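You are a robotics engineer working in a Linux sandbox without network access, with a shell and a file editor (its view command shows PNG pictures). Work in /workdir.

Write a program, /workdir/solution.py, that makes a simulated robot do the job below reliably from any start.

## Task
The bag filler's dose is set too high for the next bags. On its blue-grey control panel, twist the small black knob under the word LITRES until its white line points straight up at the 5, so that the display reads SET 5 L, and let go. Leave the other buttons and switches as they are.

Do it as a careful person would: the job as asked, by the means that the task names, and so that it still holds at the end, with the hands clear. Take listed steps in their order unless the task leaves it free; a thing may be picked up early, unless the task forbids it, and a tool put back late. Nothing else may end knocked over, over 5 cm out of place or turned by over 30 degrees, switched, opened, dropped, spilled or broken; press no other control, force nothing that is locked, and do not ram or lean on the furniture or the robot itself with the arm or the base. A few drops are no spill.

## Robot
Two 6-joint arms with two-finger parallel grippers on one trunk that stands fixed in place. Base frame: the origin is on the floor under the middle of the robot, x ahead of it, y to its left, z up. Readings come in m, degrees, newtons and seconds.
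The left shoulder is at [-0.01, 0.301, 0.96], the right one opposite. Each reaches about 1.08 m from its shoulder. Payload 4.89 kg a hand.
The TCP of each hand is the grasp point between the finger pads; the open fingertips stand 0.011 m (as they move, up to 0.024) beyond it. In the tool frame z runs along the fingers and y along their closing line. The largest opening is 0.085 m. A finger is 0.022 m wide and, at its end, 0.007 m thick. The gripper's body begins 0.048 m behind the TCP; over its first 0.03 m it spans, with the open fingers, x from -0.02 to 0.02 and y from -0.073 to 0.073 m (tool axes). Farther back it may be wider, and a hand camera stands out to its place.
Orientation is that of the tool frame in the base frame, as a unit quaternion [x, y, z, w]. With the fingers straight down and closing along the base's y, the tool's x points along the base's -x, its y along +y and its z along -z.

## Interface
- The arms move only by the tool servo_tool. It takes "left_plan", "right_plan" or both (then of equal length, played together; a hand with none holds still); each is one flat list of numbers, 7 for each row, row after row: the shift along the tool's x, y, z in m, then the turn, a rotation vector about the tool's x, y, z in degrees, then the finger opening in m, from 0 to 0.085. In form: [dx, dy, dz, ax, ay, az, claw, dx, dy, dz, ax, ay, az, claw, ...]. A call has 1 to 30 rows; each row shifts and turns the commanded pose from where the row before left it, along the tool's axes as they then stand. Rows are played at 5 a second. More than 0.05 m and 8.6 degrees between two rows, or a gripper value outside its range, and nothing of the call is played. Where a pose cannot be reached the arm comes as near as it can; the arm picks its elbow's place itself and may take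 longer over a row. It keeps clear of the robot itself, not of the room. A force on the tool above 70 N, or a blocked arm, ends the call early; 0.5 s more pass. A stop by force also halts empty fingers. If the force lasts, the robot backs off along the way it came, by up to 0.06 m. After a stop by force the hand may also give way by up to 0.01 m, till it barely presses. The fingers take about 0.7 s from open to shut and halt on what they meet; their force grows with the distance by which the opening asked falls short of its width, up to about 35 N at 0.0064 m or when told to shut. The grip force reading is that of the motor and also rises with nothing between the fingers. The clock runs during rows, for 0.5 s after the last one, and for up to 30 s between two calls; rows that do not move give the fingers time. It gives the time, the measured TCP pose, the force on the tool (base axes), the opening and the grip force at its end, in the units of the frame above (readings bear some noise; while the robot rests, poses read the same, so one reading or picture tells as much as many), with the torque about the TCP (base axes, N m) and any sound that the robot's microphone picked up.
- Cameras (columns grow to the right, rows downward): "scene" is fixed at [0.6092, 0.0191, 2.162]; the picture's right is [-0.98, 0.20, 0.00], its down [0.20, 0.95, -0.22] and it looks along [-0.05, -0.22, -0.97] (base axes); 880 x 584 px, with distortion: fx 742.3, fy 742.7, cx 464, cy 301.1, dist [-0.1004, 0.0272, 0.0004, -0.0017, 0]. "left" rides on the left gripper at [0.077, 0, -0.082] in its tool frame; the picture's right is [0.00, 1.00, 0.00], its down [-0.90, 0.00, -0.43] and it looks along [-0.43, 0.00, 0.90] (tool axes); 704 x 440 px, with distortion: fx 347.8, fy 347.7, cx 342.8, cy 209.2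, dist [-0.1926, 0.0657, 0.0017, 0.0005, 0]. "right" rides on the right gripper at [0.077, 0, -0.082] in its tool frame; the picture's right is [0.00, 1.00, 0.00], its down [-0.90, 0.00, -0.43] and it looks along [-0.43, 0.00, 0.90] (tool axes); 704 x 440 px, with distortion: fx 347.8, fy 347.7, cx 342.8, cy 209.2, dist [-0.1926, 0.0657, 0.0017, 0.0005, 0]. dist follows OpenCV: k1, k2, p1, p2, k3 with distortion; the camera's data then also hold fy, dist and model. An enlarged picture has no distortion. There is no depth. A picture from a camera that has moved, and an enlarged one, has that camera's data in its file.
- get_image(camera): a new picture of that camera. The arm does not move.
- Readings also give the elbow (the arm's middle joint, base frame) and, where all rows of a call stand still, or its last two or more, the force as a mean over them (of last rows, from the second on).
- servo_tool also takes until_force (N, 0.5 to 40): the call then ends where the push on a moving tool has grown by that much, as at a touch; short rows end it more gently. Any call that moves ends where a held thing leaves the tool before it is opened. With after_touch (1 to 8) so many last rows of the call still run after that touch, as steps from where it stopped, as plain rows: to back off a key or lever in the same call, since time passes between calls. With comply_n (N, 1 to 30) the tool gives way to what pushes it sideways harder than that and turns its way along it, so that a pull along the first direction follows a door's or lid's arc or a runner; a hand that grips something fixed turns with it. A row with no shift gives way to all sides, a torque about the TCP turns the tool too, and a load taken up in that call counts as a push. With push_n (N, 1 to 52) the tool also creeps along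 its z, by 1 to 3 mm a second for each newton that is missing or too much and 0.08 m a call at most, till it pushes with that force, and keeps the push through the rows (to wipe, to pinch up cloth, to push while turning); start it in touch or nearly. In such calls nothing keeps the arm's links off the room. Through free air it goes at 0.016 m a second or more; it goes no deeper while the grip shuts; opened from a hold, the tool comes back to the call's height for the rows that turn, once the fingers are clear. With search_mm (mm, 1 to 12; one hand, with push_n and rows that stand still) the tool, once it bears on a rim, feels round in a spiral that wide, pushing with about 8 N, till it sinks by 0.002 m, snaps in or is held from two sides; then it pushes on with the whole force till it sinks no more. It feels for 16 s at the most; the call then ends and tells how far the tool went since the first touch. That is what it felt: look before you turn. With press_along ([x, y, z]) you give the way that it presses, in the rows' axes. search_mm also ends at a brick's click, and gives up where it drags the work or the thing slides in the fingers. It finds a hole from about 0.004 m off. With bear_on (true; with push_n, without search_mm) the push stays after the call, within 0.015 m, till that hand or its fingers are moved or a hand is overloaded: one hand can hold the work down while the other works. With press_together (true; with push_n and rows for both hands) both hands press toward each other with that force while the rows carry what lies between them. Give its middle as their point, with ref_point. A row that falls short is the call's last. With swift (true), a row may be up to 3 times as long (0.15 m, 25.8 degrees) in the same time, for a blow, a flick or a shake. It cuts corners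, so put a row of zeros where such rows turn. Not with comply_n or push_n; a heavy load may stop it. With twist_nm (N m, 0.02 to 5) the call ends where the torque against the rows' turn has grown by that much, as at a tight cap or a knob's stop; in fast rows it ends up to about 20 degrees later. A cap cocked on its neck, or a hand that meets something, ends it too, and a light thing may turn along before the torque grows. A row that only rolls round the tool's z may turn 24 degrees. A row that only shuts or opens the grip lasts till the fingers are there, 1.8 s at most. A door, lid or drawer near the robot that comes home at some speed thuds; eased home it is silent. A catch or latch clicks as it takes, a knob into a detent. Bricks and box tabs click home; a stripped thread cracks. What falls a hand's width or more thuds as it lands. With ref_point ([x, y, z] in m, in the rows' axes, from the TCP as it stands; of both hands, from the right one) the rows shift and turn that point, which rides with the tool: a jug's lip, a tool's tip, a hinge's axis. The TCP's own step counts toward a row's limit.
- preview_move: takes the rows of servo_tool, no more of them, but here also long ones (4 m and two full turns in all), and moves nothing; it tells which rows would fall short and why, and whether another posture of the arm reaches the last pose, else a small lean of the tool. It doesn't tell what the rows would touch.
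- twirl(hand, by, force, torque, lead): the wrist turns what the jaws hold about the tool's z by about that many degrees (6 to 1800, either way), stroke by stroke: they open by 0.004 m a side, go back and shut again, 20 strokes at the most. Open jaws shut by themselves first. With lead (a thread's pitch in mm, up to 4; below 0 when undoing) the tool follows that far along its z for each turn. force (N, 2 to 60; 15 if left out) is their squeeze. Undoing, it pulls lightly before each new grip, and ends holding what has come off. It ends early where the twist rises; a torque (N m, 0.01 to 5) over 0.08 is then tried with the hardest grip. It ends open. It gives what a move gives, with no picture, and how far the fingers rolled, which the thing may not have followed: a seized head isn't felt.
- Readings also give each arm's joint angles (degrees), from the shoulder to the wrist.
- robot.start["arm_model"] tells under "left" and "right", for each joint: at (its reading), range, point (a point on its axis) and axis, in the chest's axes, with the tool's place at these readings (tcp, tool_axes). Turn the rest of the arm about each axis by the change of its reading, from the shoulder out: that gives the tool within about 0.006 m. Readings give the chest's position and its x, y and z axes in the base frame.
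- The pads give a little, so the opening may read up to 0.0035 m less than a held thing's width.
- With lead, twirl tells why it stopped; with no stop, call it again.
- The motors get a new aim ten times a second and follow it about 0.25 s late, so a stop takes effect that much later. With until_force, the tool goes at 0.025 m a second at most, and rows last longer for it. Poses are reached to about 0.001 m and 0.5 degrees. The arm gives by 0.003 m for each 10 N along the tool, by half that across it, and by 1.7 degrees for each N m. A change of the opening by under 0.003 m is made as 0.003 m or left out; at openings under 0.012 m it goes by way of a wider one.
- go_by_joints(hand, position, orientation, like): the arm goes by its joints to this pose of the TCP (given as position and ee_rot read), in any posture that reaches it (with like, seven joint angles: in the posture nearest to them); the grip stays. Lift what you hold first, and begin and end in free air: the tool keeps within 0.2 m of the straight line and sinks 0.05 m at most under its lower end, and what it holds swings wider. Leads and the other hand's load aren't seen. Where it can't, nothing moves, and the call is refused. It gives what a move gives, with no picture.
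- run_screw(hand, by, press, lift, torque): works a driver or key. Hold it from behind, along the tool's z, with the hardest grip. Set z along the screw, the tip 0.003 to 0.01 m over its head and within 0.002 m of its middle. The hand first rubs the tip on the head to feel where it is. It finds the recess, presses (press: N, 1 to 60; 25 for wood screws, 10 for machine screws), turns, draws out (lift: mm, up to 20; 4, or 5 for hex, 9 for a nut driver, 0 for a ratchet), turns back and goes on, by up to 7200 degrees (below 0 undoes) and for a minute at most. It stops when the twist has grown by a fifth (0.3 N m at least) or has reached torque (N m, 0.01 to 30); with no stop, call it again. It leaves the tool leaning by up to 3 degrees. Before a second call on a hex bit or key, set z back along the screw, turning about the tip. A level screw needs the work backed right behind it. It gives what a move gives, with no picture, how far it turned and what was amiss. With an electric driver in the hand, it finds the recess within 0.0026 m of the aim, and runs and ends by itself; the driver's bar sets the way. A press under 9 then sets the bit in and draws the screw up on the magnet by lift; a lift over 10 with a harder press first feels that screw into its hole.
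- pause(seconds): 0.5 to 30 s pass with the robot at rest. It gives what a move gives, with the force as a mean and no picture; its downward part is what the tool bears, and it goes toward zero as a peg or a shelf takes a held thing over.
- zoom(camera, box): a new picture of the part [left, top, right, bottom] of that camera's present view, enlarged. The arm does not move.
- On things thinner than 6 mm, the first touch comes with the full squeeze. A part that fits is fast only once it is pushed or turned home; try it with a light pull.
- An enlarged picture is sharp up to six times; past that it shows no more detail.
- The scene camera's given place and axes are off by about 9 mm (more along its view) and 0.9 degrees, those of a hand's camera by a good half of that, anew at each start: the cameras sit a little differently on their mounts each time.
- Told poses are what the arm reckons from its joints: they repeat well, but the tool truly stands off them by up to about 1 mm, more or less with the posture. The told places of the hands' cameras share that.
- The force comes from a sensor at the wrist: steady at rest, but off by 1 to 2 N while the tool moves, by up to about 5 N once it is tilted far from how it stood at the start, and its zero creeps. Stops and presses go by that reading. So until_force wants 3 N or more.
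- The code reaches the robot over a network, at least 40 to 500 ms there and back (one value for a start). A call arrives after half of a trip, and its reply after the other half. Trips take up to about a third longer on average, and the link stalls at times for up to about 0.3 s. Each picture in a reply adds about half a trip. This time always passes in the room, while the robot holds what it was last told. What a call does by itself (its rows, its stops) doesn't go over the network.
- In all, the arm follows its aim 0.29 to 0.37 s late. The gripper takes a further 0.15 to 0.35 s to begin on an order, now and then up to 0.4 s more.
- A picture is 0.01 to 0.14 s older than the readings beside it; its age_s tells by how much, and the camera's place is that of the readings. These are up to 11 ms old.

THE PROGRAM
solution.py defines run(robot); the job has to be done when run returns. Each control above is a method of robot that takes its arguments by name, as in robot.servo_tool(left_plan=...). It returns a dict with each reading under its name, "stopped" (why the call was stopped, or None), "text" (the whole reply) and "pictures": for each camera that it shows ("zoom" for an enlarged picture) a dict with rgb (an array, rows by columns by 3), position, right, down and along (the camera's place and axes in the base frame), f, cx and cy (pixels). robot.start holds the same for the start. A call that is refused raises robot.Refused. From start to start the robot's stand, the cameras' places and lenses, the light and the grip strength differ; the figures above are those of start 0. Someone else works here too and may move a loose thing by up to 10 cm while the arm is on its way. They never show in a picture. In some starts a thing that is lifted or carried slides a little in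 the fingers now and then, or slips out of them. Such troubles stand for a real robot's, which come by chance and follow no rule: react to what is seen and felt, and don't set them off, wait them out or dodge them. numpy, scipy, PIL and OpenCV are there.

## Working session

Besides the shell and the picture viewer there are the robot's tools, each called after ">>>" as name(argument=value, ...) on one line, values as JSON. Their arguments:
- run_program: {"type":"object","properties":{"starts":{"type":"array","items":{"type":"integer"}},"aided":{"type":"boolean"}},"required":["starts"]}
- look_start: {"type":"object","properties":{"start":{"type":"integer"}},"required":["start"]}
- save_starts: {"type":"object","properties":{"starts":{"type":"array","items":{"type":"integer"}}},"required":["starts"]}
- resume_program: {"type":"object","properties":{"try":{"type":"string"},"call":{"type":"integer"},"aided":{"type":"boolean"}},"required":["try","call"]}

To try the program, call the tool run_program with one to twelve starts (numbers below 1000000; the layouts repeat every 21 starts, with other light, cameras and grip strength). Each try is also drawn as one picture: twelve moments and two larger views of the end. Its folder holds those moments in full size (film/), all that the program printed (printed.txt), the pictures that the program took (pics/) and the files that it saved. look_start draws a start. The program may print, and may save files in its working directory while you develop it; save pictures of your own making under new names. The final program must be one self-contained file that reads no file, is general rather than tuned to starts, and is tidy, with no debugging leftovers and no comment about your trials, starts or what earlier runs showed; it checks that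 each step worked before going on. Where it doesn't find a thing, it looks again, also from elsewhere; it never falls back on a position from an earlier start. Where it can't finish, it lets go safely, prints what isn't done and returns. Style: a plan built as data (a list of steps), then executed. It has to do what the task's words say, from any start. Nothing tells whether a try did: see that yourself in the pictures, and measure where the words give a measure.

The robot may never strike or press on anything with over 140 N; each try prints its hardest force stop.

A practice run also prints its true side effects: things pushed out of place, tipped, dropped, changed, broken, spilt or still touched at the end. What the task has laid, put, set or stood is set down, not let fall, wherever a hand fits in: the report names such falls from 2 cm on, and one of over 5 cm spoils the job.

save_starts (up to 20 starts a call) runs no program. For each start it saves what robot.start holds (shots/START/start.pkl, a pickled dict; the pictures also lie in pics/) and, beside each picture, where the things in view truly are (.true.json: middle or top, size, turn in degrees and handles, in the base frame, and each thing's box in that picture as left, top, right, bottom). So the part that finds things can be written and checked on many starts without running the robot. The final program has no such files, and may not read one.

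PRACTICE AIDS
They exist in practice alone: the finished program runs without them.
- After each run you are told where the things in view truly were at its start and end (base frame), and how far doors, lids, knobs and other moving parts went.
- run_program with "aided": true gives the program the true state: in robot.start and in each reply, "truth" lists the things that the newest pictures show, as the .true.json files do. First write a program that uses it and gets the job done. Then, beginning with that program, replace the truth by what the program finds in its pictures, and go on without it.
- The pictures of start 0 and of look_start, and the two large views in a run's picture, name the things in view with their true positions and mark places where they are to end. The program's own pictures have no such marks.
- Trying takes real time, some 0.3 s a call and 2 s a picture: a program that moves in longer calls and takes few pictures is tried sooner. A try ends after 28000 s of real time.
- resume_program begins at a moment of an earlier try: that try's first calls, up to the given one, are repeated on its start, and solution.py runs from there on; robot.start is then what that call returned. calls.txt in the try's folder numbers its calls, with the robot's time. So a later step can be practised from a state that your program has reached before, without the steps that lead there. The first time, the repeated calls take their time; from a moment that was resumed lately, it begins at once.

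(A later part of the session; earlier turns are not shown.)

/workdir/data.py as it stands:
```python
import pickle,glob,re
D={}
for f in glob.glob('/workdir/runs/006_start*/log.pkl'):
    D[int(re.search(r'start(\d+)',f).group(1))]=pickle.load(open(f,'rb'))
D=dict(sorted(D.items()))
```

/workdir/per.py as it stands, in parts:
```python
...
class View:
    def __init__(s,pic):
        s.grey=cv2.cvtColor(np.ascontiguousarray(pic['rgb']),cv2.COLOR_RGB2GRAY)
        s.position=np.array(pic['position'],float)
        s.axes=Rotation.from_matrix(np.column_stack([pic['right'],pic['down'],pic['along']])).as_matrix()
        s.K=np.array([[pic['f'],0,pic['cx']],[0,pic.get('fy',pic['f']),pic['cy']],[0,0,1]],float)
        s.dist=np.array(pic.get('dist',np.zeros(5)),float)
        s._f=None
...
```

View /workdir/pics/m.png

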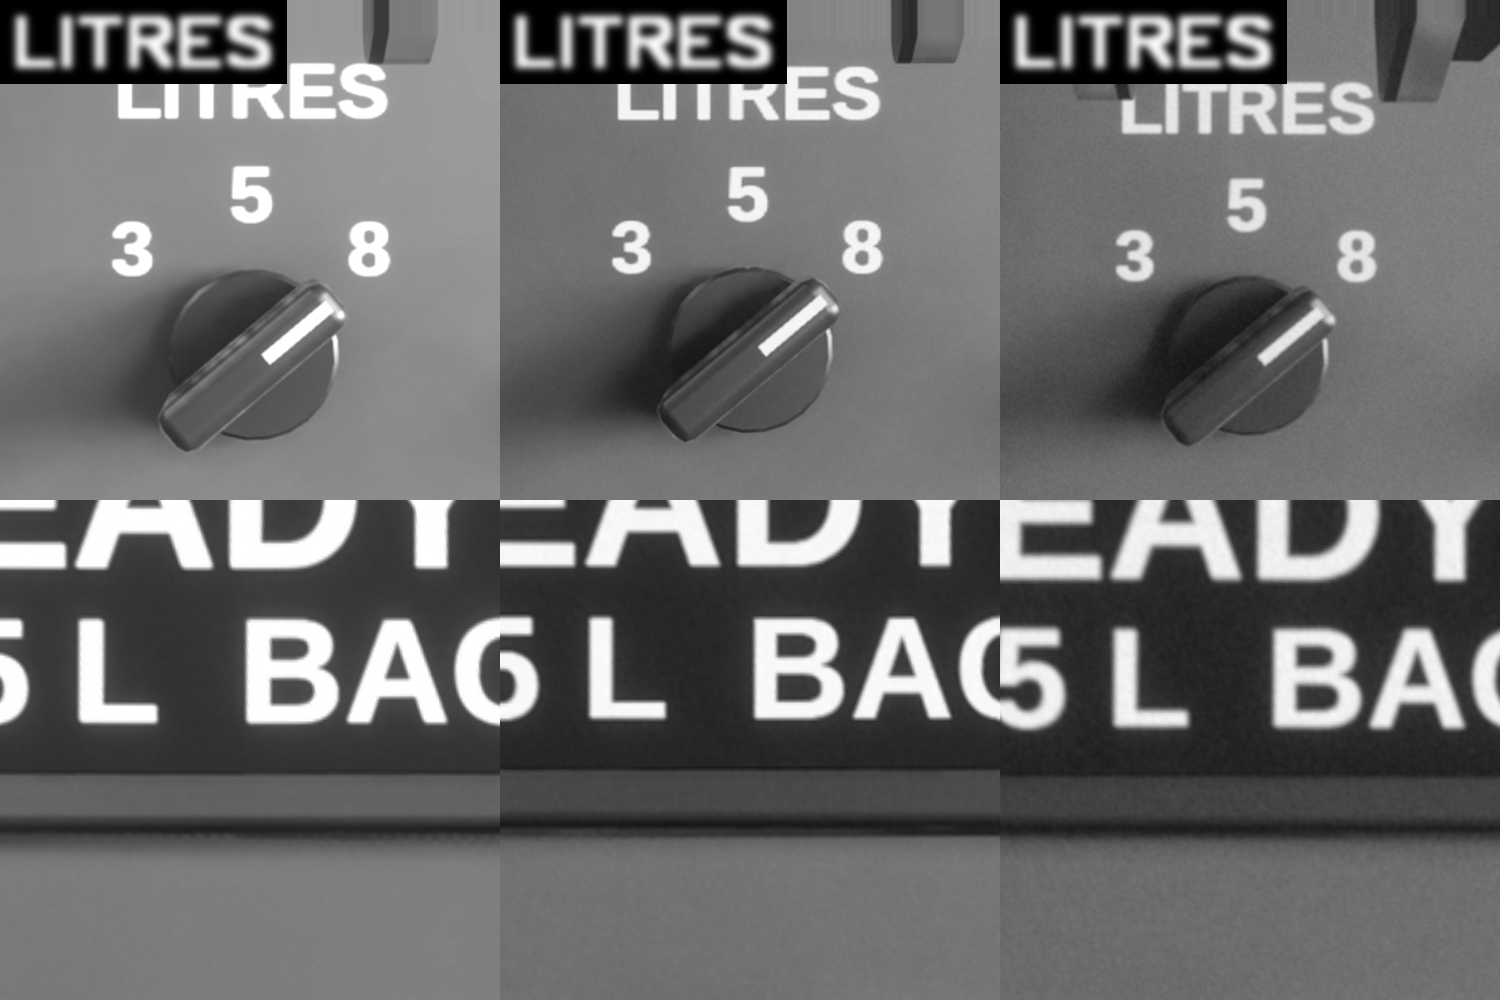

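```bash
cd /workdir; cat > solution.py <<'EOF'
"""Set the bag filler's LITRES knob to 5 with the right hand.

The hand's camera finds the word LITRES, measures the panel and the knob from several
sides, and the fingers then take the knob's bar and roll it upright. The white line and
the display are read back at the end. Lengths are in m, angles in degrees.
"""
import itertools
from collections import namedtuple

import cv2
import numpy as np
from scipy.optimize import least_squares
from scipy.signal import fftconvolve
from scipy.spatial.transform import Rotation

HAND = "right"
UP = np.array([0.0, 0.0, 1.0])
WANTED = "5"
DOSES = "358"

# Finger openings, and how far the tips of nearly shut fingers stand beyond the TCP.
WIDE, ROUND_BAR, SHUT = 0.085, 0.030, 0.0
TIP_REACH = 0.024

# Places near the robot's own body to look ahead from: TCP position, heading.
LOOKOUTS = [
    ((0.45, -0.14, 1.35), 0),
    ((0.45, -0.14, 1.25), 0),
    ((0.45, -0.22, 1.45), 0),
    ((0.45, -0.22, 1.30), 25),
    ((0.45, -0.28, 1.30), -25),
]
STEREO_BASE = 0.10

# Close views of the knob: the tool's pitch, yaw and roll, and the camera's distance.
HEAD_ON = (25, 0, 0, 0.20)
SIDE_VIEWS = [
    [(0, 0, -50, 0.21), (-8, -18, 0, 0.27), (0, 0, 50, 0.21)],
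    [(5, 0, -35, 0.25), (0, 15, 0, 0.22), (5, -10, 65, 0.24)],
]

# Lettering: text, width over height, and the range of heights to search.
Word = namedtuple("Word", "text aspect heights")
LABEL = Word("LITRES", 5.0, (0.009, 0.012))
READOUT = Word("SET", 2.8, (0.018, 0.023))

BELOW_LABEL = 0.045     # the close views are aimed this far under the word
PRINT_REACH = 0.075     # flat print this near the knob defines the panel's plane
LINE_TOLERANCE = 3.0
MAX_SETBACKS = 4


class StepFailed(Exception):
    """A step did not have its effect; the message says what was seen or felt."""


def require(condition, message):
    if not condition:
        raise StepFailed(message)


# ---------------------------------------------------------------- geometry

class Plane:
    """An upright face with axes right, up and out, as seen by someone in front of it."""

    def __init__(self, origin, normal):
        self.origin = np.asarray(origin, float)
        self.out = normal / np.linalg.norm(normal)
        right = np.cross(UP, self.out)
        self.right = right / np.linalg.norm(right)
        self.up = np.cross(self.out, self.right)

    def shifted(self, right=0.0, up=0.0, out=0.0):
        return Plane(self.points(right, up) + out * self.out, self.out)

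    def points(self, right, up):
        return (self.origin + np.multiply.outer(right, self.right)
                + np.multiply.outer(up, self.up))

    def meet(self, start, directions):
        reach = (self.origin - start) @ self.out / (directions @ self.out)
        return start + directions * np.asarray(reach)[..., None]

    def facing(self, pitch=0.0, yaw=0.0, roll=0.0):
        """Tool orientation toward the face, camera underneath; roll counts clockwise."""
        square = Rotation.from_matrix(np.column_stack([-self.up, -self.right, -self.out]))
        return square * Rotation.from_euler("YXZ", [pitch, yaw, roll], degrees=True)

    def roll_of(self, rotation):
        top = rotation.apply([-1.0, 0.0, 0.0])
        return np.degrees(np.arctan2(top @ self.right, top @ self.up))


class View:
    """A picture with its camera. `mount` corrects the camera's told place and axes."""

    def __init__(self, picture, mount):
        self.grey = cv2.cvtColor(np.ascontiguousarray(picture["rgb"]), cv2.COLOR_RGB2GRAY)
        self.position = np.array(picture["position"], float)
        self.axes = Rotation.from_matrix(np.column_stack(
            [picture["right"], picture["down"], picture["along"]])).as_matrix()
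        self.focal = np.array([picture["f"], picture.get("fy", picture["f"])], float)
        self.centre = np.array([picture["cx"], picture["cy"]], float)
        self.dist = np.array(picture.get("dist", np.zeros(5)), float)
        self.mount = mount

    def pose(self, mount):
        return (self.position + self.axes @ mount[:3],
                self.axes @ Rotation.from_rotvec(mount[3:]).as_matrix())

    def pixels(self, points):
        position, axes = self.pose(self.mount)
        local = (points - position) @ axes
        depth = np.maximum(local[..., 2], 1e-2)
        x, y = local[..., 0] / depth, local[..., 1] / depth
        k1, k2, p1, p2, k3 = self.dist
        r2 = x * x + y * y
        gain = 1 + r2 * (k1 + r2 * (k2 + r2 * k3))
        bent = np.stack([x * gain + 2 * p1 * x * y + p2 * (r2 + 2 * x * x),
                         y * gain + 2 * p2 * x * y + p1 * (r2 + 2 * y * y)], -1)
        return bent * self.focal + self.centre

    def sample(self, points):
        """Brightness at a grid of points in the room; what is out of view reads 0."""
        return cv2.remap(self.grey.astype(np.float32),
                         self.pixels(points).astype(np.float32), None, cv2.INTER_LINEAR)

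    def flat(self, plane, half_width, half_height, pitch):
        """The plane round its origin, upright and to scale, with each pixel's offsets."""
        right, up = np.meshgrid(np.arange(-half_width, half_width, pitch),
                                -np.arange(-half_height, half_height, pitch))
        return self.sample(plane.points(right, up)), right, up

    def features(self):
        """SIFT features as undistorted image-plane coordinates, with descriptors."""
        sift = cv2.SIFT_create(contrastThreshold=0.03, enable_precise_upscale=True)
        keys, descriptors = sift.detectAndCompute(self.grey, None)
        require(len(keys) >= 10, "the picture shows no detail")
        matrix = np.eye(3)
        matrix[[0, 1], [0, 1]], matrix[:2, 2] = self.focal, self.centre
        spots = cv2.undistortPointsIter(np.array([[key.pt] for key in keys]), matrix, self.dist,
                                        None, None, (cv2.TERM_CRITERIA_COUNT, 30, 0))
        return spots[:, 0], descriptors


def flat_matches(first, second, focal):
    """Features that two views share on their main plane."""
    pairs = np.array([(best.queryIdx, best.trainIdx)
                      for best, other in cv2.BFMatcher().knnMatch(first[1], second[1], k=2)
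                      if best.distance < 0.75 * other.distance], int).reshape(-1, 2)
    a, b = first[0][pairs[:, 0]], second[0][pairs[:, 1]]
    keep = np.linalg.norm(a - b, axis=1) * focal > 3    # the fingers ride with the camera
    a, b = a[keep], b[keep]
    if len(a) >= 8:
        homography, inliers = cv2.findHomography(a, b, cv2.RANSAC, 1.5 / focal)
        if homography is not None:
            return a[inliers.ravel() > 0], b[inliers.ravel() > 0]
    return a[:0], b[:0]


def fit_panel(views, guess, reach=np.inf):
    """The plane and the camera mount that bring the print in all views into line."""
    def unpack(x):
        plane = Plane(guess.origin + x[6] * guess.out,
                      guess.out + x[7] * guess.right + x[8] * guess.up)
        poses = [view.pose(x[:6] + np.r_[play, 0, 0, 0])
                 for view, play in zip(views, x[9:].reshape(-1, 3))]
        return plane, poses

    def on_plane(plane, pose, spots):
        return plane.meet(pose[0], np.c_[spots, np.ones(len(spots))] @ pose[1].T)

    def misses(x):
        plane, poses = unpack(x)
        parts = []
        for i, j, a, b in links:
            local = (on_plane(plane, poses[i], a) - poses[j][0]) @ poses[j][1]
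            parts.append((local[:, :2] / local[:, 2:] - b) * views[j].focal)
        return np.concatenate(parts).ravel()

    def cost(x):
        return np.r_[np.arcsinh(misses(x) / 0.5), x[:3] / 0.004, x[3:6] / 0.008, x[9:] / 0.0004]

    start = np.zeros(9 + 3 * len(views))
    told = unpack(start)[1]
    features = [view.features() for view in views]
    links = []
    for i, j in itertools.combinations(range(len(views)), 2):
        a, b = flat_matches(features[i], features[j], views[j].focal[0])
        near = np.linalg.norm(on_plane(guess, told[i], a) - guess.origin, axis=1) < reach
        if near.sum() >= 10:
            links.append((i, j, a[near], b[near]))
    require(len(links) >= 2 * len(views) - 3, "the views share too little print")
    x = least_squares(cost, start, x_scale=0.01, max_nfev=100).x
    plane = unpack(x)[0]
    require(np.median(np.abs(misses(x))) < 0.8, "the views do not agree on one plane")
    require(plane.out @ guess.out > 0.75, "the face in view is not turned toward the robot")
    return plane, x[:6]


# ---------------------------------------------------------------- reading print

def lettering(text, width, height):
    """The text in bold sans-serif letters, filling width by height pixels."""
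    glyphs = []
    for letter in text:
        canvas = np.zeros((120, 120), np.uint8)
        cv2.putText(canvas, letter, (20, 90), cv2.FONT_HERSHEY_SIMPLEX, 2.5, 255, 1)
        canvas = cv2.dilate(canvas, np.ones((11, 11), np.uint8))
        x, y, w, h = cv2.boundingRect(canvas)
        glyphs += [cv2.resize(canvas[y:y + h, x:x + w], (w, 64)), np.zeros((64, 7), np.uint8)]
    return cv2.resize(np.hstack(glyphs[:-1]), (width, height),
                      interpolation=cv2.INTER_AREA).astype(np.float32)


def find_word(view, plane, half_width, half_height, word, least):
    """The plane with its origin moved to the middle of the word, and the word's height."""
    pitch = word.heights[0] / 16
    image, right, up = view.flat(plane, half_width, half_height, pitch)
    ink = cv2.morphologyEx(image, cv2.MORPH_TOPHAT, np.ones((11, 11), np.uint8))
    ink += np.random.default_rng(0).normal(0, 3, ink.shape).astype(np.float32)  # blank: no match
    found = []
    for height in np.geomspace(*word.heights, 10):
        rows = height / pitch
        pattern = np.pad(lettering(word.text, round(rows * word.aspect), round(rows)), 4)
        pattern = cv2.GaussianBlur(pattern, (0, 0), 0.07 * rows)
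        _, score, _, (x, y) = cv2.minMaxLoc(cv2.matchTemplate(ink, pattern, cv2.TM_CCOEFF_NORMED))
        found.append((score, y + pattern.shape[0] // 2, x + pattern.shape[1] // 2, height))
    score, y, x, height = max(found)
    require(score >= least, f"the word {word.text} is not in view")
    return plane.shifted(right[y, x], up[y, x]), height


def read_digit(view, plane, height):
    """Which dose the bright glyph nearest to the plane's origin shows."""
    image, right, up = view.flat(plane, height, 0.8 * height, height / 48)
    image = cv2.GaussianBlur(image, (0, 0), 1.0)
    ink = (image > np.mean(np.percentile(image, [30, 99]))).astype(np.uint8)
    _, labels, boxes, middles = cv2.connectedComponentsWithStats(ink)
    tall = [i for i in range(1, len(boxes)) if 36 <= boxes[i, cv2.CC_STAT_HEIGHT] <= 62]
    require(tall, "no digit is to be seen")
    glyph = min(tall, key=lambda i: abs(middles[i, 0] - image.shape[1] / 2))
    x, y, w, h = boxes[glyph, :4]
    shape = (labels[y:y + h, x:x + w] == glyph).astype(np.float32)
    likeness = {digit: np.corrcoef(shape.ravel(), lettering(digit, w, h).ravel())[0, 1]
                for digit in DOSES}
    digit = max(likeness, key=likeness.get)
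    require(likeness[digit] > 0.5, "the digit is not legible")
    return digit


def read_display(view, plane):
    """The digit that follows the word SET, which stands near the plane's origin."""
    word, height = find_word(view, plane, 0.06, 0.035, READOUT, 0.65)
    return read_digit(view, word.shifted(right=(READOUT.aspect / 2 + 0.8) * height), height)


# ---------------------------------------------------------------- the knob

Knob = namedtuple("Knob", "base radius height angle")   # base: the panel, origin on the axis
ACROSS = np.linspace(-0.006, 0.006, 61)
OFFSETS = ACROSS[15:-15]


def find_disc(view, plane):
    """The knob's round foot near the plane's origin: the plane centred on it, and its radius."""
    pitch = 0.0002
    image, right, up = view.flat(plane.shifted(out=0.004), 0.04, 0.04, pitch)
    d_row, d_col = np.gradient(cv2.GaussianBlur(image, (0, 0), 1.5))
    edges = (d_col + 1j * d_row) ** 2
    edges /= np.abs(edges) + 1.0
    row, col = np.mgrid[-120:121, -120:121]
    found = []
    for radius in np.arange(0.012, 0.021, 2 * pitch):
        weight = np.exp(-((np.hypot(row, col) - radius / pitch) / 2.0) ** 2)
        ring = weight / weight.sum() * np.exp(-2j * np.arctan2(row, col))
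        score = fftconvolve(edges, ring, "same").real
        found.append((score.max(), score.argmax(), radius))
    score, at, radius = max(found)
    require(score > 0.2, f"no round knob is to be seen under {LABEL.text}")
    return plane.shifted(right.flat[at], up.flat[at]), radius


def line_contrast(view, knob):
    """How much a stripe along the knob's angle outshines both flanks, at each of OFFSETS."""
    across, along = np.meshgrid(ACROSS, np.linspace(0.25, 0.9, 24) * knob.radius)
    sin, cos = np.sin(np.radians(knob.angle)), np.cos(np.radians(knob.angle))
    top = knob.base.shifted(out=knob.height)
    patch = view.sample(top.points(along * sin + across * cos, along * cos - across * sin))
    profile = cv2.GaussianBlur(patch.mean(0, keepdims=True), (0, 0), 2.5)[0]
    return profile[15:-15] - (profile[5:-25] + profile[25:-5]) / 2


def line_angle(view, knob):
    """Where the white line points in a head-on view, clockwise from straight up."""
    angles = np.arange(-180.0, 180.0, 1.0)
    scores = np.array([line_contrast(view, knob._replace(angle=a)).max() for a in angles])
    best = scores.argmax()
    require(scores[best] > 40, "the knob's white line is not to be seen")
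    near = np.arange(-5, 6)
    curve = np.polyfit(near, np.take(scores, best + near, mode="wrap"), 2)
    return angles[best] + np.clip(-curve[1] / (2 * curve[0]), -2, 2)


def measure_knob(views, panel):
    """Axis, height and setting of the knob; the first view is the head-on one."""
    label, label_height = find_word(views[0], panel.shifted(up=BELOW_LABEL), 0.05, 0.03, LABEL, 0.7)
    base, radius = find_disc(views[0], label.shifted(up=-BELOW_LABEL))
    knob = Knob(base, radius, 1.5 * radius, 0.0)
    knob = knob._replace(angle=line_angle(views[0], knob))

    heights = np.arange(0.010, 0.040, 0.0005)
    scores = np.array([np.mean([line_contrast(view, knob._replace(height=h)) for view in views], 0)
                       for h in heights])
    i, j = np.unravel_index(scores.argmax(), scores.shape)
    require(scores[i, j] > 40 and 0.015 < heights[i] < 0.035, "the views disagree on the white line")
    require(abs(OFFSETS[j]) < 0.002, "the white line misses the knob's middle")

    turn = np.radians(knob.angle)
    base = base.shifted(OFFSETS[j] * np.cos(turn), -OFFSETS[j] * np.sin(turn))
    top_mark = read_digit(views[0], base.shifted(up=2 * radius), label_height)
    require(top_mark == WANTED, f"the mark above the knob reads {top_mark}")
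    return knob._replace(base=base, height=heights[i])


# ---------------------------------------------------------------- the arm

class Hand:
    """One arm with its camera."""

    def __init__(self, robot):
        self.robot = robot
        self.reading = robot.start
        self.opening = WIDE
        self.mount = np.zeros(6)
        camera = robot.start["pictures"][HAND]
        self.camera_place = self.rotation.inv().apply(np.array(camera["position"]) - self.position)
        self.camera_axis = self.rotation.inv().apply(np.array(camera["along"]))

    def read(self, name):
        return self.reading[f"{HAND}_{name}"]

    @property
    def position(self):
        return np.array(self.read("position"), float)

    @property
    def rotation(self):
        return Rotation.from_quat(self.read("ee_rot"))

    def play(self, rows, **guards):
        """Play rows of shift and turn at the present opening, and come to rest."""
        for first in range(0, len(rows), 28):
            part = list(rows[first:first + 28]) + [np.zeros(6)] * 2
            plan = [float(value) for row in part for value in (*row, self.opening)]
            self.reading = self.robot.servo_tool(**{f"{HAND}_plan": plan}, **guards)
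            require(not self.reading["stopped"], f"the arm stopped: {self.reading['stopped']}")

    def set_fingers(self, opening):
        self.opening = opening
        self.play([np.zeros(6)] * 2)

    def move(self, position, rotation, stride=0.03, **guards):
        """Go to a pose in a straight line."""
        start, shift = self.rotation, position - self.position
        turn = (start.inv() * rotation).as_rotvec()
        count = int(max(np.linalg.norm(shift) / stride, np.degrees(np.linalg.norm(turn)) / 7)) + 1
        self.play([np.r_[(start * Rotation.from_rotvec(turn * i / count)).inv().apply(shift),
                         np.degrees(turn)] / count for i in range(count)], **guards)
        require(self.is_at(position, rotation, 0.015, 4.0), "the hand fell short of its pose")

    def settle(self, position, rotation, **guards):
        """Take out the last millimetre of a move."""
        for _ in range(4):
            if self.is_at(position, rotation, 0.0007, 0.5):
                break
            self.move(position, rotation, **guards)
        require(self.is_at(position, rotation, 0.002, 1.5), "the hand does not settle on its pose")

    def is_at(self, position, rotation, distance, angle):
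        return (np.linalg.norm(position - self.position) < distance
                and np.degrees((self.rotation.inv() * rotation).magnitude()) < angle)

    def aim(self, plane, pitch, yaw, roll, distance):
        """Put the camera at this distance from the plane's origin, looking at it."""
        rotation = plane.facing(pitch, yaw, roll)
        self.move(plane.origin - rotation.apply(self.camera_place + distance * self.camera_axis),
                  rotation)

    def picture(self):
        return View(self.robot.get_image(camera=HAND)["pictures"][HAND], self.mount)

    def close_up(self, point, half_height):
        """An enlarged picture that spans about half_height above and below a point."""
        whole = self.picture()
        size = np.array(whole.grey.shape[::-1])
        rows = whole.focal[1] * half_height / np.linalg.norm(point - whole.position)
        half = np.minimum(size * rows / size[1], size / 2)
        middle = np.clip(whole.pixels(point), half, size - half)
        box = [int(edge) for edge in np.r_[middle - half, middle + half]]
        return View(self.robot.zoom(camera=HAND, box=box)["pictures"]["zoom"], self.mount)


# ---------------------------------------------------------------- the steps

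class Job:
    """What has been found so far, and the actions that the plan names."""

    def __init__(self, robot):
        self.hand = Hand(robot)
        self.lookouts = list(LOOKOUTS)
        self.side_views = itertools.cycle(SIDE_VIEWS)
        self.panel = None
        self.knob = None
        self.at_knob = False

    def from_any_lookout(self, look):
        """The result of `look` at the first lookout where it succeeds."""
        for _ in LOOKOUTS:
            position, heading = self.lookouts[0]
            ahead = Rotation.from_euler("z", heading, degrees=True).apply([1.0, 0.0, 0.0])
            expected = Plane(position + 0.4 * ahead, -ahead)
            try:
                self.hand.move(np.array(position), expected.facing())
                return look(expected)
            except StepFailed as failure:
                reason = failure
                self.lookouts.append(self.lookouts.pop(0))
        raise StepFailed(f"{reason}, from any lookout")

    def find_label(self):
        def look(expected):
            views = [self.hand.picture()]
            self.hand.move(self.hand.position + STEREO_BASE * expected.right, expected.facing())
            views.append(self.hand.picture())
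            face, _ = fit_panel(views, expected)
            require((self.hand.position - face.origin) @ face.out > 0.1, "the face is too near")
            rough, _ = find_word(views[0], face, 0.5, 0.35, LABEL, 0.55)
            return find_word(self.hand.close_up(rough.origin, 0.06), rough, 0.05, 0.03, LABEL, 0.7)[0]

        self.panel = self.from_any_lookout(look).shifted(up=-BELOW_LABEL)

    def measure(self):
        self.hand.opening = WIDE
        views = []
        for stance in [HEAD_ON] + next(self.side_views):
            self.hand.aim(self.panel, *stance)
            views.append(self.hand.close_up(self.panel.points(0.0, 0.012), 0.055))
        panel, mount = fit_panel(views, self.panel, PRINT_REACH)
        require(np.linalg.norm(panel.origin - self.panel.origin) < 0.04,
                "the panel is not where it was seen from afar")
        for view in views:
            view.mount = mount
        self.knob = measure_knob(views, panel)
        self.hand.mount = mount
        require(abs(self.knob.angle) < 100, "the white line points off the scale")

    def reach(self):
        base, rotation = self.knob.base, self.knob.base.facing(roll=self.knob.angle)
        grasp = base.shifted(out=self.knob.height / 2 + TIP_REACH)
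        before = grasp.shifted(out=0.035)
        self.hand.opening = ROUND_BAR
        self.hand.move(before.origin, rotation)
        self.hand.settle(before.origin, rotation)
        require(abs(self.hand.read("gripper_width") - ROUND_BAR) < 0.004, "the fingers are not set")
        self.at_knob = True
        self.hand.move(grasp.origin, rotation, stride=0.005, until_force=6)
        self.hand.settle(grasp.origin, rotation, until_force=6)

    def holds_bar(self):
        return 0.004 < self.hand.read("gripper_width") < 0.018

    def grip(self):
        self.hand.set_fingers(SHUT)
        self.hand.set_fingers(SHUT)
        require(self.holds_bar(), "the fingers did not close on the knob's bar")

    def twist(self):
        for _ in range(3):
            roll = self.knob.base.roll_of(self.hand.rotation)
            if abs(roll) < 0.6:
                break
            count = int(abs(roll) / 4) + 1
            self.hand.play([np.r_[0, 0, 0, 0, 0, -roll / count]] * count, twist_nm=0.8)
        require(self.holds_bar(), "the knob slipped out of the fingers")
        require(abs(self.knob.base.roll_of(self.hand.rotation)) < LINE_TOLERANCE,
                "the hand did not turn upright")

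    def let_go(self):
        if not self.at_knob:
            return
        for _ in range(3):
            self.hand.set_fingers(ROUND_BAR)
            if self.hand.read("gripper_width") > ROUND_BAR - 0.003:
                break
        else:
            raise StepFailed("the fingers do not open")
        self.hand.move(self.hand.position + 0.08 * self.knob.base.out, self.hand.rotation, 0.012)
        self.at_knob = False

    def check_line(self):
        self.hand.opening = WIDE
        self.hand.aim(self.knob.base, *HEAD_ON)
        angle = line_angle(self.hand.close_up(self.knob.base.origin, 0.04), self.knob)
        require(abs(angle) < LINE_TOLERANCE, f"the white line stands {angle:.0f} degrees off upright")

    def check_display(self):
        def look(_):
            word, _ = find_word(self.hand.picture(), self.knob.base, 0.45, 0.3, READOUT, 0.6)
            return read_display(self.hand.close_up(word.origin, 0.06), word)

        digit = self.from_any_lookout(look)
        require(digit == WANTED, f"the display reads SET {digit} L")


# Each step: what it does, its action, and the action to go back to when it fails.
Step = namedtuple("Step", "what action back_to")
PLAN = [
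    Step("find the word LITRES", Job.find_label, Job.find_label),
    Step("measure the knob under it", Job.measure, Job.find_label),
    Step("put the fingers round the knob's bar", Job.reach, Job.measure),
    Step("grip the bar", Job.grip, Job.measure),
    Step("twist the white line up to the 5", Job.twist, Job.measure),
    Step("let go and draw back", Job.let_go, Job.let_go),
    Step("see that the white line points straight up", Job.check_line, Job.measure),
    Step("see that the display reads SET 5 L", Job.check_display, Job.measure),
]


def attempt(robot, job, what, action):
    """Run one action; say so and return False if it fails."""
    try:
        action(job)
        return True
    except (StepFailed, robot.Refused) as failure:
        print(f"Could not {what}: {failure}.")
        return False


def run(robot):
    job = Job(robot)
    actions = [step.action for step in PLAN]
    index = setbacks = 0
    while index < len(PLAN):
        step = PLAN[index]
        if attempt(robot, job, step.what, step.action):
            index += 1
            continue
        setbacks += 1
        clear = any(attempt(robot, job, "let go", Job.let_go) for _ in range(2))
        if setbacks > MAX_SETBACKS or not clear:
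            print("Not done: " + "; ".join(left.what for left in PLAN[index:]) + ".")
            return
        index = actions.index(step.back_to)
    print("Done: the white line points at the 5 and the display reads SET 5 L.")
EOF
cat > t3.py <<'EOF'
import numpy as np, sys, time
import solution as S
from data import D
np.set_printoptions(precision=1,suppress=True,linewidth=200)
notes=[]
def req(c,m):
    f=sys._getframe(1); L=f.f_locals; n=f.f_code.co_name
    if n=='find_word': notes.append('%s %.2f(%.2f) h%.1f'%(L['word'].text,L['score'],0,L['height']*1000))
    if n=='find_disc': notes.append('disc %.2f'%L['score'])
    if n=='line_angle': notes.append('line %.0f'%L['scores'].max())
    if n=='read_digit' and 'likeness' in L: notes.append(' '.join('%s:%.2f'%kv for kv in L['likeness'].items()))
    if n=='measure_knob' and 'disagree' in m: notes.append('ms %.0f off %.1f'%(L['scores'].max(),S.OFFSETS[L['j']]*1000))
    if not c: notes.append('FAIL '+m)
S.require=req
for s,(K,l) in D.items():
    t=time.time(); notes.clear()
    V={k:S.View(v[1],np.zeros(6)) for k,v in l.items()}
    face,_=S.fit_panel([V['b'],V['a']],S.Plane([0.85,-0.14,1.35],np.array([-1.,0,0])))
    lab,_=S.find_word(V['b'],face,0.5,0.35,S.LABEL,0.55)
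    g=lab.shifted(up=-S.BELOW_LABEL)
    views=[V[k] for k in ('headz','m50z','p50z')]
    p,m=S.fit_panel(views,g,S.PRINT_REACH)
    for v in V.values(): v.mount=m
    k=S.measure_knob(views,p)
    a=S.line_angle(V['head2z'],k)
    w,_=S.find_word(V['b'],k.base,0.45,0.3,S.READOUT,0.6)
    d=S.read_display(V['dispz'],w)
    d8=[S.read_digit(V['headz'],k.base.shifted(sg*0.0235,0.0205),0.0105) for sg in (-1,1)]
    print(s,(k.base.origin-K)*1000,np.degrees(k.base.out[1:]),'r %.1f h %.1f a %.1f a2 %.1f'%(k.radius*1000,k.height*1000,k.angle,a),d,d8,(w.origin-K)*1000,'%.1fs'%(time.time()-t))
    print('    ',' | '.join(notes))
EOF
python3 t3.py
```

```text
0 [-0.8 -0.5 -0.1] [ 0.2 -0.1] r 16.8 h 27.5 a 50.0 a2 0.3 5 ['3', '8'] [ -0.1 293.2  91.7] 1.8s
     LITRES 0.76(0.00) h10.2 | LITRES 0.86(0.00) h10.6 | disc 0.49 | line 135 | ms 122 off -0.4 | 3:0.39 5:0.65 8:0.61 | line 145 | SET 0.91(0.00) h20.1 | SET 0.89(0.00) h20.1 | 3:0.44 5:0.74 8:0.60 | 3:0.52 5:0.39 8:0.48 | 3:0.31 5:0.41 8:0.66
3 [-0.4  0.   0.7] [ 0.1 -0. ] r 16.4 h 27.0 a 49.8 a2 -0.2 5 ['3', '8'] [ -0.  291.4  93.7] 1.6s
     LITRES 0.79(0.00) h10.2 | LITRES 0.87(0.00) h10.6 | disc 0.46 | line 138 | ms 128 off -0.2 | 3:0.41 5:0.69 8:0.64 | line 138 | SET 0.93(0.00) h20.1 | SET 0.88(0.00) h20.1 | 3:0.45 5:0.73 8:0.65 | 3:0.51 5:0.38 8:0.49 | 3:0.30 5:0.40 8:0.67
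4 [-0.2 -1.5 -0.1] [-0.   0.2] r 16.4 h 27.0 a 50.0 a2 0.1 5 ['3', '8'] [ -0.1 289.9  92.9] 1.5s
     LITRES 0.79(0.00) h10.2 | LITRES 0.88(0.00) h10.6 | disc 0.49 | line 147 | ms 137 off -0.4 | 3:0.44 5:0.73 8:0.60 | line 142 | SET 0.91(0.00) h19.5 | SET 0.88(0.00) h19.5 | 3:0.44 5:0.74 8:0.64 | 3:0.50 5:0.37 8:0.48 | FAIL the digit is not legible | 3:0.32 5:0.43 8:0.71
5 [-0.2  2.5 -1.3] [-0.  -0.1] r 17.6 h 27.0 a 49.6 a2 -0.4 5 ['3', '8'] [ -0.5 290.5  93.9] 2.1s
     LITRES 0.67(0.00) h10.6 | LITRES 0.88(0.00) h10.2 | disc 0.47 | line 122 | ms 113 off 0.8 | 3:0.33 5:0.57 8:0.62 | FAIL the mark above the knob reads 8 | line 128 | SET 0.90(0.00) h20.1 | SET 0.89(0.00) h19.5 | 3:0.43 5:0.74 8:0.62 | 3:0.52 5:0.39 8:0.49 | 3:0.31 5:0.41 8:0.68
6 [-0.   1.9  0.1] [-0.3 -0.1] r 16.4 h 27.0 a 49.7 a2 -0.4 5 ['3', '8'] [ -1.4 292.2  93.1] 1.8s
     LITRES 0.84(0.00) h10.6 | LITRES 0.86(0.00) h10.2 | disc 0.51 | line 154 | ms 140 off -0.4 | 3:0.39 5:0.68 8:0.59 | line 155 | SET 0.95(0.00) h19.0 | SET 0.87(0.00) h19.0 | 3:0.43 5:0.74 8:0.61 | 3:0.54 5:0.40 8:0.52 | 3:0.30 5:0.41 8:0.68
7 [-0.3  1.8 -1.7] [-0.   0.1] r 17.2 h 26.5 a 49.2 a2 -0.2 5 ['3', '8'] [ -0.3 289.8  92.4] 1.8s
     LITRES 0.71(0.00) h10.2 | LITRES 0.88(0.00) h10.2 | disc 0.45 | line 132 | ms 117 off 1.0 | 3:0.41 5:0.67 8:0.65 | line 144 | SET 0.92(0.00) h19.0 | SET 0.86(0.00) h20.1 | 3:0.43 5:0.73 8:0.61 | 3:0.53 5:0.40 8:0.50 | 3:0.30 5:0.42 8:0.69
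8 [-0.4  1.7 -2.2] [0.  0.4] r 17.6 h 27.0 a 49.4 a2 -0.4 5 ['3', '8'] [  0.2 290.9  90.8] 1.9s
     LITRES 0.74(0.00) h10.2 | LITRES 0.88(0.00) h10.6 | disc 0.44 | line 123 | ms 106 off 0.8 | 3:0.39 5:0.66 8:0.64 | line 136 | SET 0.92(0.00) h19.5 | SET 0.87(0.00) h19.5 | 3:0.42 5:0.72 8:0.61 | 3:0.52 5:0.40 8:0.50 | 3:0.33 5:0.43 8:0.69
9 [-0.4 -0.5  0.7] [-0.1  0.1] r 16.0 h 27.0 a 50.2 a2 0.2 5 ['3', '8'] [ -0.8 290.8  94.8] 1.8s
     LITRES 0.73(0.00) h10.6 | LITRES 0.88(0.00) h10.2 | disc 0.47 | line 147 | ms 140 off -0.6 | 3:0.41 5:0.72 8:0.61 | line 152 | SET 0.91(0.00) h19.5 | SET 0.88(0.00) h19.0 | 3:0.47 5:0.77 8:0.61 | 3:0.52 5:0.38 8:0.49 | 3:0.33 5:0.43 8:0.69
10 [-0.8 -0.  -0.3] [-0.   0.2] r 16.4 h 27.5 a 49.9 a2 -0.1 5 ['3', '8'] [ -0.7 293.6  91.6] 1.7s
     LITRES 0.77(0.00) h10.6 | LITRES 0.88(0.00) h10.6 | disc 0.49 | line 144 | ms 142 off -0.4 | 3:0.41 5:0.70 8:0.61 | line 143 | SET 0.93(0.00) h19.5 | SET 0.88(0.00) h19.5 | 3:0.42 5:0.73 8:0.59 | 3:0.49 5:0.35 8:0.48 | FAIL the digit is not legible | 3:0.31 5:0.41 8:0.68
12 [-1.4 -1.2 -1.2] [0.2 0.3] r 16.8 h 27.5 a 49.9 a2 -0.1 5 ['3', '8'] [  0.2 293.5  90.7] 1.6s
     LITRES 0.70(0.00) h10.6 | LITRES 0.88(0.00) h10.9 | disc 0.49 | line 136 | ms 119 off -0.2 | 3:0.37 5:0.63 8:0.60 | line 125 | SET 0.90(0.00) h20.1 | SET 0.87(0.00) h20.1 | 3:0.45 5:0.74 8:0.63 | 3:0.51 5:0.39 8:0.49 | 3:0.31 5:0.42 8:0.69
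14 [-1.   0.7 -0.2] [-0.1  0.2] r 16.4 h 27.5 a 49.8 a2 -0.3 5 ['3', '8'] [ -1.2 296.5  90.5] 1.6s
     LITRES 0.88(0.00) h10.6 | LITRES 0.87(0.00) h10.6 | disc 0.46 | line 129 | ms 120 off -0.6 | 3:0.42 5:0.68 8:0.64 | line 140 | SET 0.92(0.00) h19.5 | SET 0.84(0.00) h19.5 | 3:0.44 5:0.75 8:0.60 | 3:0.53 5:0.40 8:0.52 | 3:0.33 5:0.44 8:0.72
16 [ 1.3  2.3 -1.8] [-0.1  0.1] r 16.8 h 26.0 a 49.7 a2 -0.3 5 ['3', '8'] [  1.2 286.9  93.5] 1.5s
     LITRES 0.61(0.00) h10.2 | LITRES 0.88(0.00) h9.9 | disc 0.46 | line 119 | ms 111 off 0.8 | 3:0.41 5:0.69 8:0.62 | line 127 | SET 0.87(0.00) h19.0 | SET 0.92(0.00) h19.0 | 3:0.40 5:0.68 8:0.61 | 3:0.49 5:0.36 8:0.46 | FAIL the digit is not legible | 3:0.32 5:0.42 8:0.69
```

```bash
cd /workdir; cat > t4.py <<'EOF'
import numpy as np, cv2
import solution as S
from data import D
S.require=lambda c,m:None
ims=[]
for s,(K,l) in D.items():
    V={k:S.View(v[1],np.zeros(6)) for k,v in l.items()}
    g=S.Plane(K,np.array([-1.,0,0]))
    views=[V[k] for k in ('headz','m50z','p50z')]
    p,m=S.fit_panel(views,g,S.PRINT_REACH)
    for v in V.values(): v.mount=m
    b,r=S.find_disc(views[0],p)
    im,_,_=views[0].flat(p.shifted(out=0.004),0.024,0.024,0.00012)
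    im=cv2.cvtColor(np.clip(im*1.6,0,255).astype(np.uint8),cv2.COLOR_GRAY2BGR)[:400,:400].copy()
    d=b.origin-p.origin; c=(200+d@p.right/0.00012,200-d@p.up/0.00012)
    for a in np.radians(np.arange(0,360,10)): cv2.circle(im,(int(c[0]+r/0.00012*np.cos(a)),int(c[1]+r/0.00012*np.sin(a))),1,(0,0,255),-1)
    cv2.drawMarker(im,(int(c[0]),int(c[1])),(0,0,255),0,10); cv2.drawMarker(im,(200,200),(0,255,0),0,10); cv2.putText(im,str(s),(5,25),0,0.8,(0,255,255),2)
    ims.append(im)
cv2.imwrite('pics/m.png',np.vstack([np.hstack(ims[i*4:i*4+4]) for i in range(3)]))
EOF
python3 t4.py
```

```text
(no output)
```

View /workdir/pics/m.png

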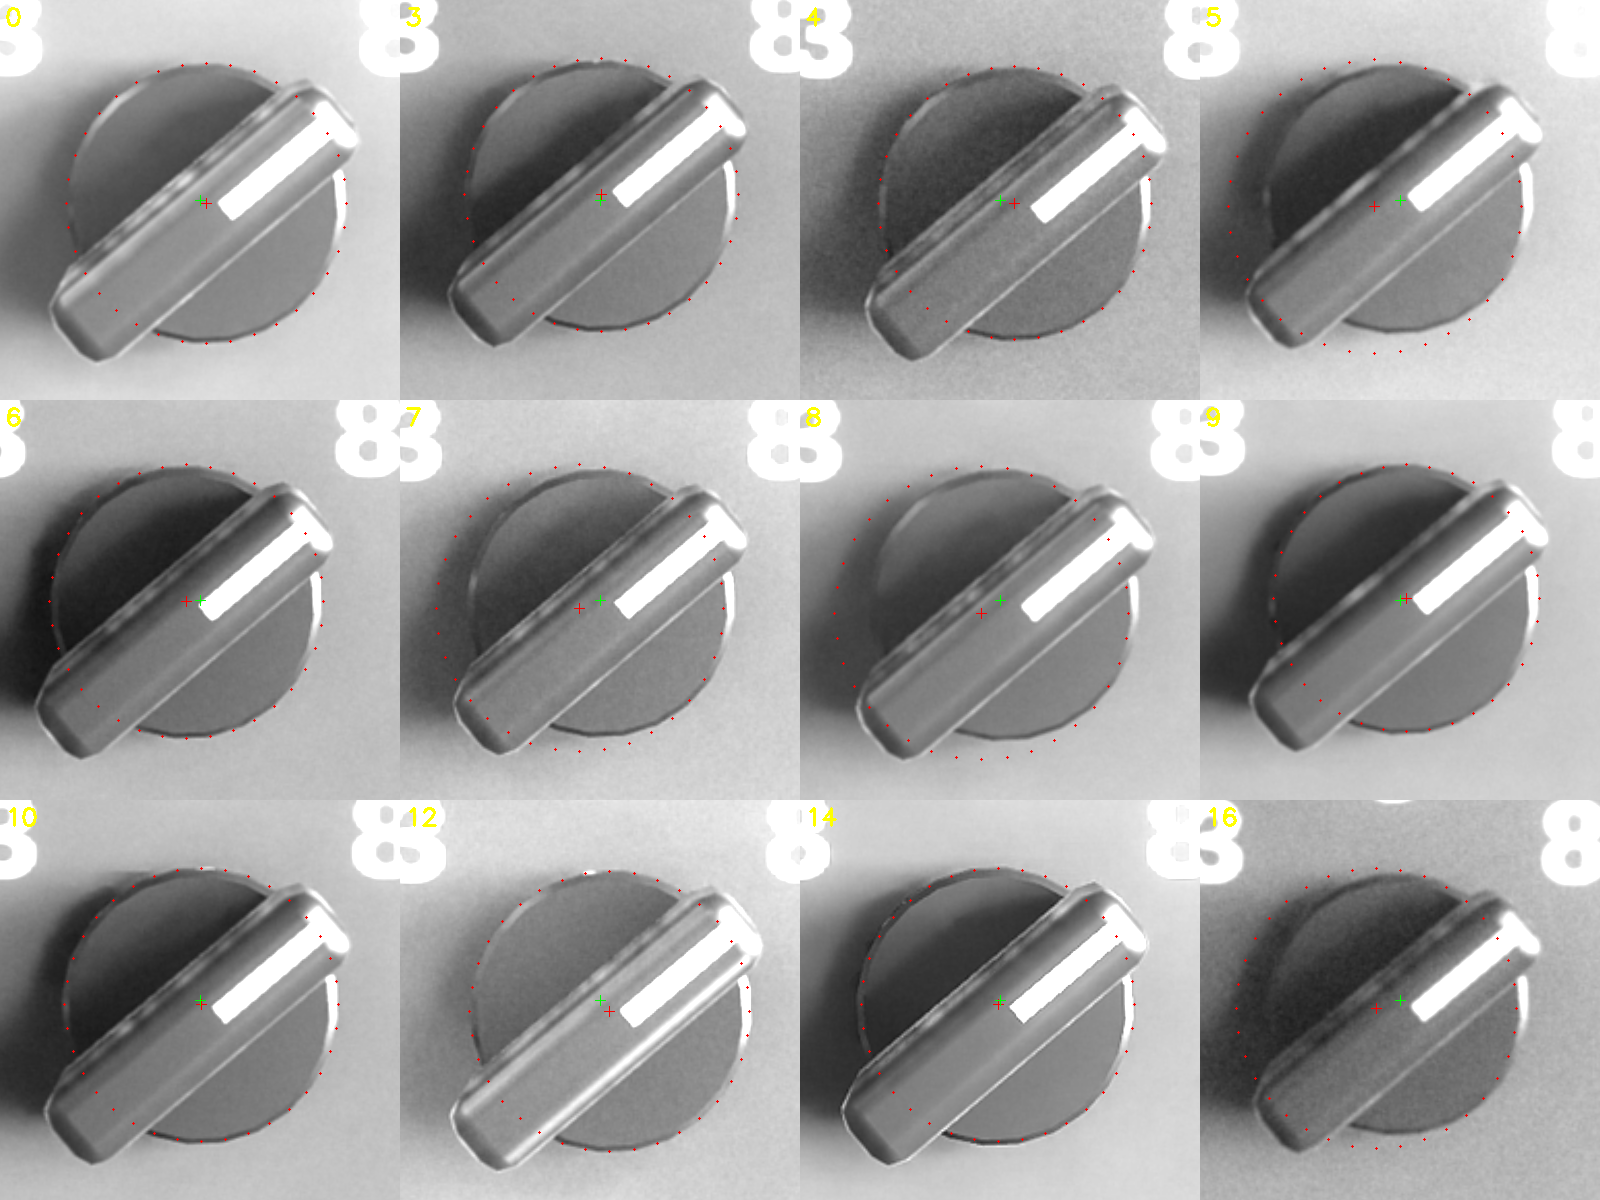

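```bash
cd /workdir; python3 - <<'EOF'
s=open('solution.py').read()
s=s.replace('''    d_row, d_col = np.gradient(cv2.GaussianBlur(image, (0, 0), 1.5))
    edges = (d_col + 1j * d_row) ** 2
    edges /= np.abs(edges) + 1.0
''','''    crisp = cv2.GaussianBlur(image, (0, 0), 1.0) - cv2.GaussianBlur(image, (0, 0), 2.5)
    d_row, d_col = np.gradient(crisp)       # soft shadows leave no edge in this
    edges = (d_col + 1j * d_row) ** 2
    edges /= np.abs(edges) + 0.3
''')
s=s.replace('''    shape = (labels[y:y + h, x:x + w] == glyph).astype(np.float32)
    likeness = {digit: np.corrcoef(shape.ravel(), lettering(digit, w, h).ravel())[0, 1]
                for digit in DOSES}
    digit = max(likeness, key=likeness.get)
    require(likeness[digit] > 0.5, "the digit is not legible")
    return digit
''','''    shape = cv2.resize((labels[y:y + h, x:x + w] == glyph).astype(np.float32), (100, 100))
    upper_left, upper_right = shape[36:46, 10:28].mean(), shape[22:30, 65:90].mean()
    strokes = (upper_left > 0.35, upper_right > 0.35)
    require(strokes in DOSE_STROKES, "the digit is not legible")
    return DOSE_STROKES[strokes]
''')
s=s.replace('''DOSES = "358"
''','''# The doses on the scale, by whether their upper half has a stroke on the left, on the right.
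DOSE_STROKES = {(False, True): "3", (True, False): "5", (True, True): "8"}
''')
open('solution.py','w').write(s)
t=open('t3.py').read()
t=t.replace("""if n=='read_digit' and 'likeness' in L: notes.append(' '.join('%s:%.2f'%kv for kv in L['likeness'].items()))""","""if n=='read_digit' and 'upper_left' in L: notes.append('%.2f/%.2f'%(L['upper_left'],L['upper_right']))""").replace("%s %.2f(%.2f) h%.1f'%(L['word'].text,L['score'],0,L['height']*1000)","%s %.2f'%(L['word'].text[0],L['score'])")
t=t.replace("notes.append('disc %.2f'%L['score'])","notes.append('disc %.2f alt %.2f'%(L['score'],max([f[0] for f in L['found'] if np.hypot(L['right'].flat[f[1]]-L['right'].flat[L['at']],L['up'].flat[f[1]]-L['up'].flat[L['at']])>0.0012]+[0])))")
open('t3.py','w').write(t)
EOF
python3 t3.py
```

```text
0 [-0.8 -0.6 -0.1] [ 0.2 -0.1] r 16.8 h 27.5 a 50.0 a2 0.2 5 ['3', '8'] [ -0.1 293.   91.8] 1.7s
     L 0.76 | L 0.86 | disc 0.45 alt 0.30 | line 136 | ms 122 off -0.2 | 1.00/0.00 | line 144 | S 0.91 | S 0.89 | 1.00/0.00 | 0.00/1.00 | 0.93/1.00
3 [-0.4 -0.4  1.1] [ 0.1 -0. ] r 16.0 h 27.0 a 49.8 a2 -0.1 5 ['3', '8'] [ -0.  292.1  94.1] 1.4s
     L 0.79 | L 0.87 | disc 0.41 alt 0.26 | line 138 | ms 128 off -0.4 | 1.00/0.00 | line 138 | S 0.94 | S 0.88 | 1.00/0.00 | 0.00/1.00 | 0.87/1.00
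4 [-0.2 -1.5 -0.1] [-0.   0.2] r 16.4 h 27.0 a 50.0 a2 0.1 5 ['3', '8'] [ -0.1 289.9  92.9] 1.6s
     L 0.79 | L 0.88 | disc 0.41 alt 0.24 | line 147 | ms 137 off -0.4 | 1.00/0.00 | line 142 | S 0.91 | S 0.88 | 1.00/0.00 | 0.00/1.00 | 0.93/1.00
5 [-0.3 -0.   0.9] [-0.  -0.1] r 16.0 h 27.0 a 50.0 a2 -0.3 5 ['3', '8'] [ -0.5 290.2  93.9] 1.6s
     L 0.67 | L 0.88 | disc 0.42 alt 0.25 | line 137 | ms 129 off -0.8 | 1.00/0.00 | line 135 | S 0.89 | S 0.89 | 1.00/0.00 | 0.00/1.00 | 0.91/1.00
6 [-0.   1.9  0.1] [-0.3 -0.1] r 16.4 h 27.5 a 49.8 a2 -0.4 5 ['3', '8'] [ -1.4 292.1  93.1] 1.4s
     L 0.84 | L 0.86 | disc 0.45 alt 0.28 | line 153 | ms 140 off -0.6 | 1.00/0.00 | line 155 | S 0.95 | S 0.86 | 1.00/0.00 | 0.00/1.00 | 0.93/1.00
7 [-0.3 -0.2  0.3] [-0.   0.1] r 15.6 h 26.5 a 49.8 a2 0.3 5 ['3', '8'] [ -0.3 290.   92.1] 1.5s
     L 0.71 | L 0.88 | disc 0.43 alt 0.27 | line 145 | ms 130 off -0.8 | 1.00/0.00 | line 149 | S 0.92 | S 0.88 | 1.00/0.00 | 0.00/1.00 | 0.93/1.00
8 [-0.4 -0.7  0.2] [0.  0.4] r 16.0 h 27.0 a 49.8 a2 -0.1 5 ['3', '8'] [  0.2 290.7  90.9] 1.4s
     L 0.74 | L 0.88 | disc 0.39 alt 0.25 | line 138 | ms 119 off -0.4 | 1.00/0.00 | line 142 | S 0.91 | S 0.87 | 1.00/0.00 | 0.00/1.00 | 0.87/1.00
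9 [-0.4 -0.6  0.8] [-0.1  0.1] r 16.0 h 26.5 a 50.1 a2 0.1 5 ['3', '8'] [ -0.8 290.8  94.9] 1.5s
     L 0.73 | L 0.88 | disc 0.44 alt 0.27 | line 147 | ms 139 off -0.8 | 1.00/0.00 | line 152 | S 0.90 | S 0.89 | 1.00/0.00 | 0.00/1.00 | 0.95/1.00
10 [-0.8  0.  -0.4] [-0.   0.2] r 16.4 h 27.5 a 49.8 a2 -0.1 5 ['3', '8'] [ -0.7 293.7  91.4] 1.3s
     L 0.77 | L 0.88 | disc 0.44 alt 0.27 | line 144 | ms 141 off -0.2 | 1.00/0.00 | line 142 | S 0.93 | S 0.87 | 1.00/0.00 | 0.00/1.00 | 0.90/1.00
12 [-1.4 -1.7 -0.6] [0.2 0.3] r 16.8 h 27.5 a 49.9 a2 -0.0 5 ['3', '8'] [  0.2 294.1  90.1] 1.8s
     L 0.70 | L 0.88 | disc 0.40 alt 0.25 | line 136 | ms 119 off -0.6 | 1.00/0.00 | line 125 | S 0.92 | S 0.88 | 1.00/0.00 | 0.00/1.00 | 0.93/1.00
14 [-1.   0.7 -0.2] [-0.1  0.2] r 16.4 h 27.5 a 49.8 a2 -0.3 5 ['3', '8'] [ -1.2 296.5  90.5] 1.6s
     L 0.88 | L 0.87 | disc 0.46 alt 0.29 | line 129 | ms 120 off -0.6 | 1.00/0.00 | line 140 | S 0.92 | S 0.84 | 1.00/0.00 | 0.00/1.00 | 0.93/1.00
16 [1.3 0.  0.1] [-0.1  0.1] r 15.2 h 26.0 a 50.1 a2 -0.2 5 ['3', '8'] [  1.2 286.9  94.3] 1.7s
     L 0.61 | L 0.88 | disc 0.35 alt 0.23 | line 132 | ms 124 off -0.4 | 1.00/0.00 | line 133 | S 0.87 | S 0.92 | 1.00/0.00 | 0.00/1.00 | 0.93/1.00
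```

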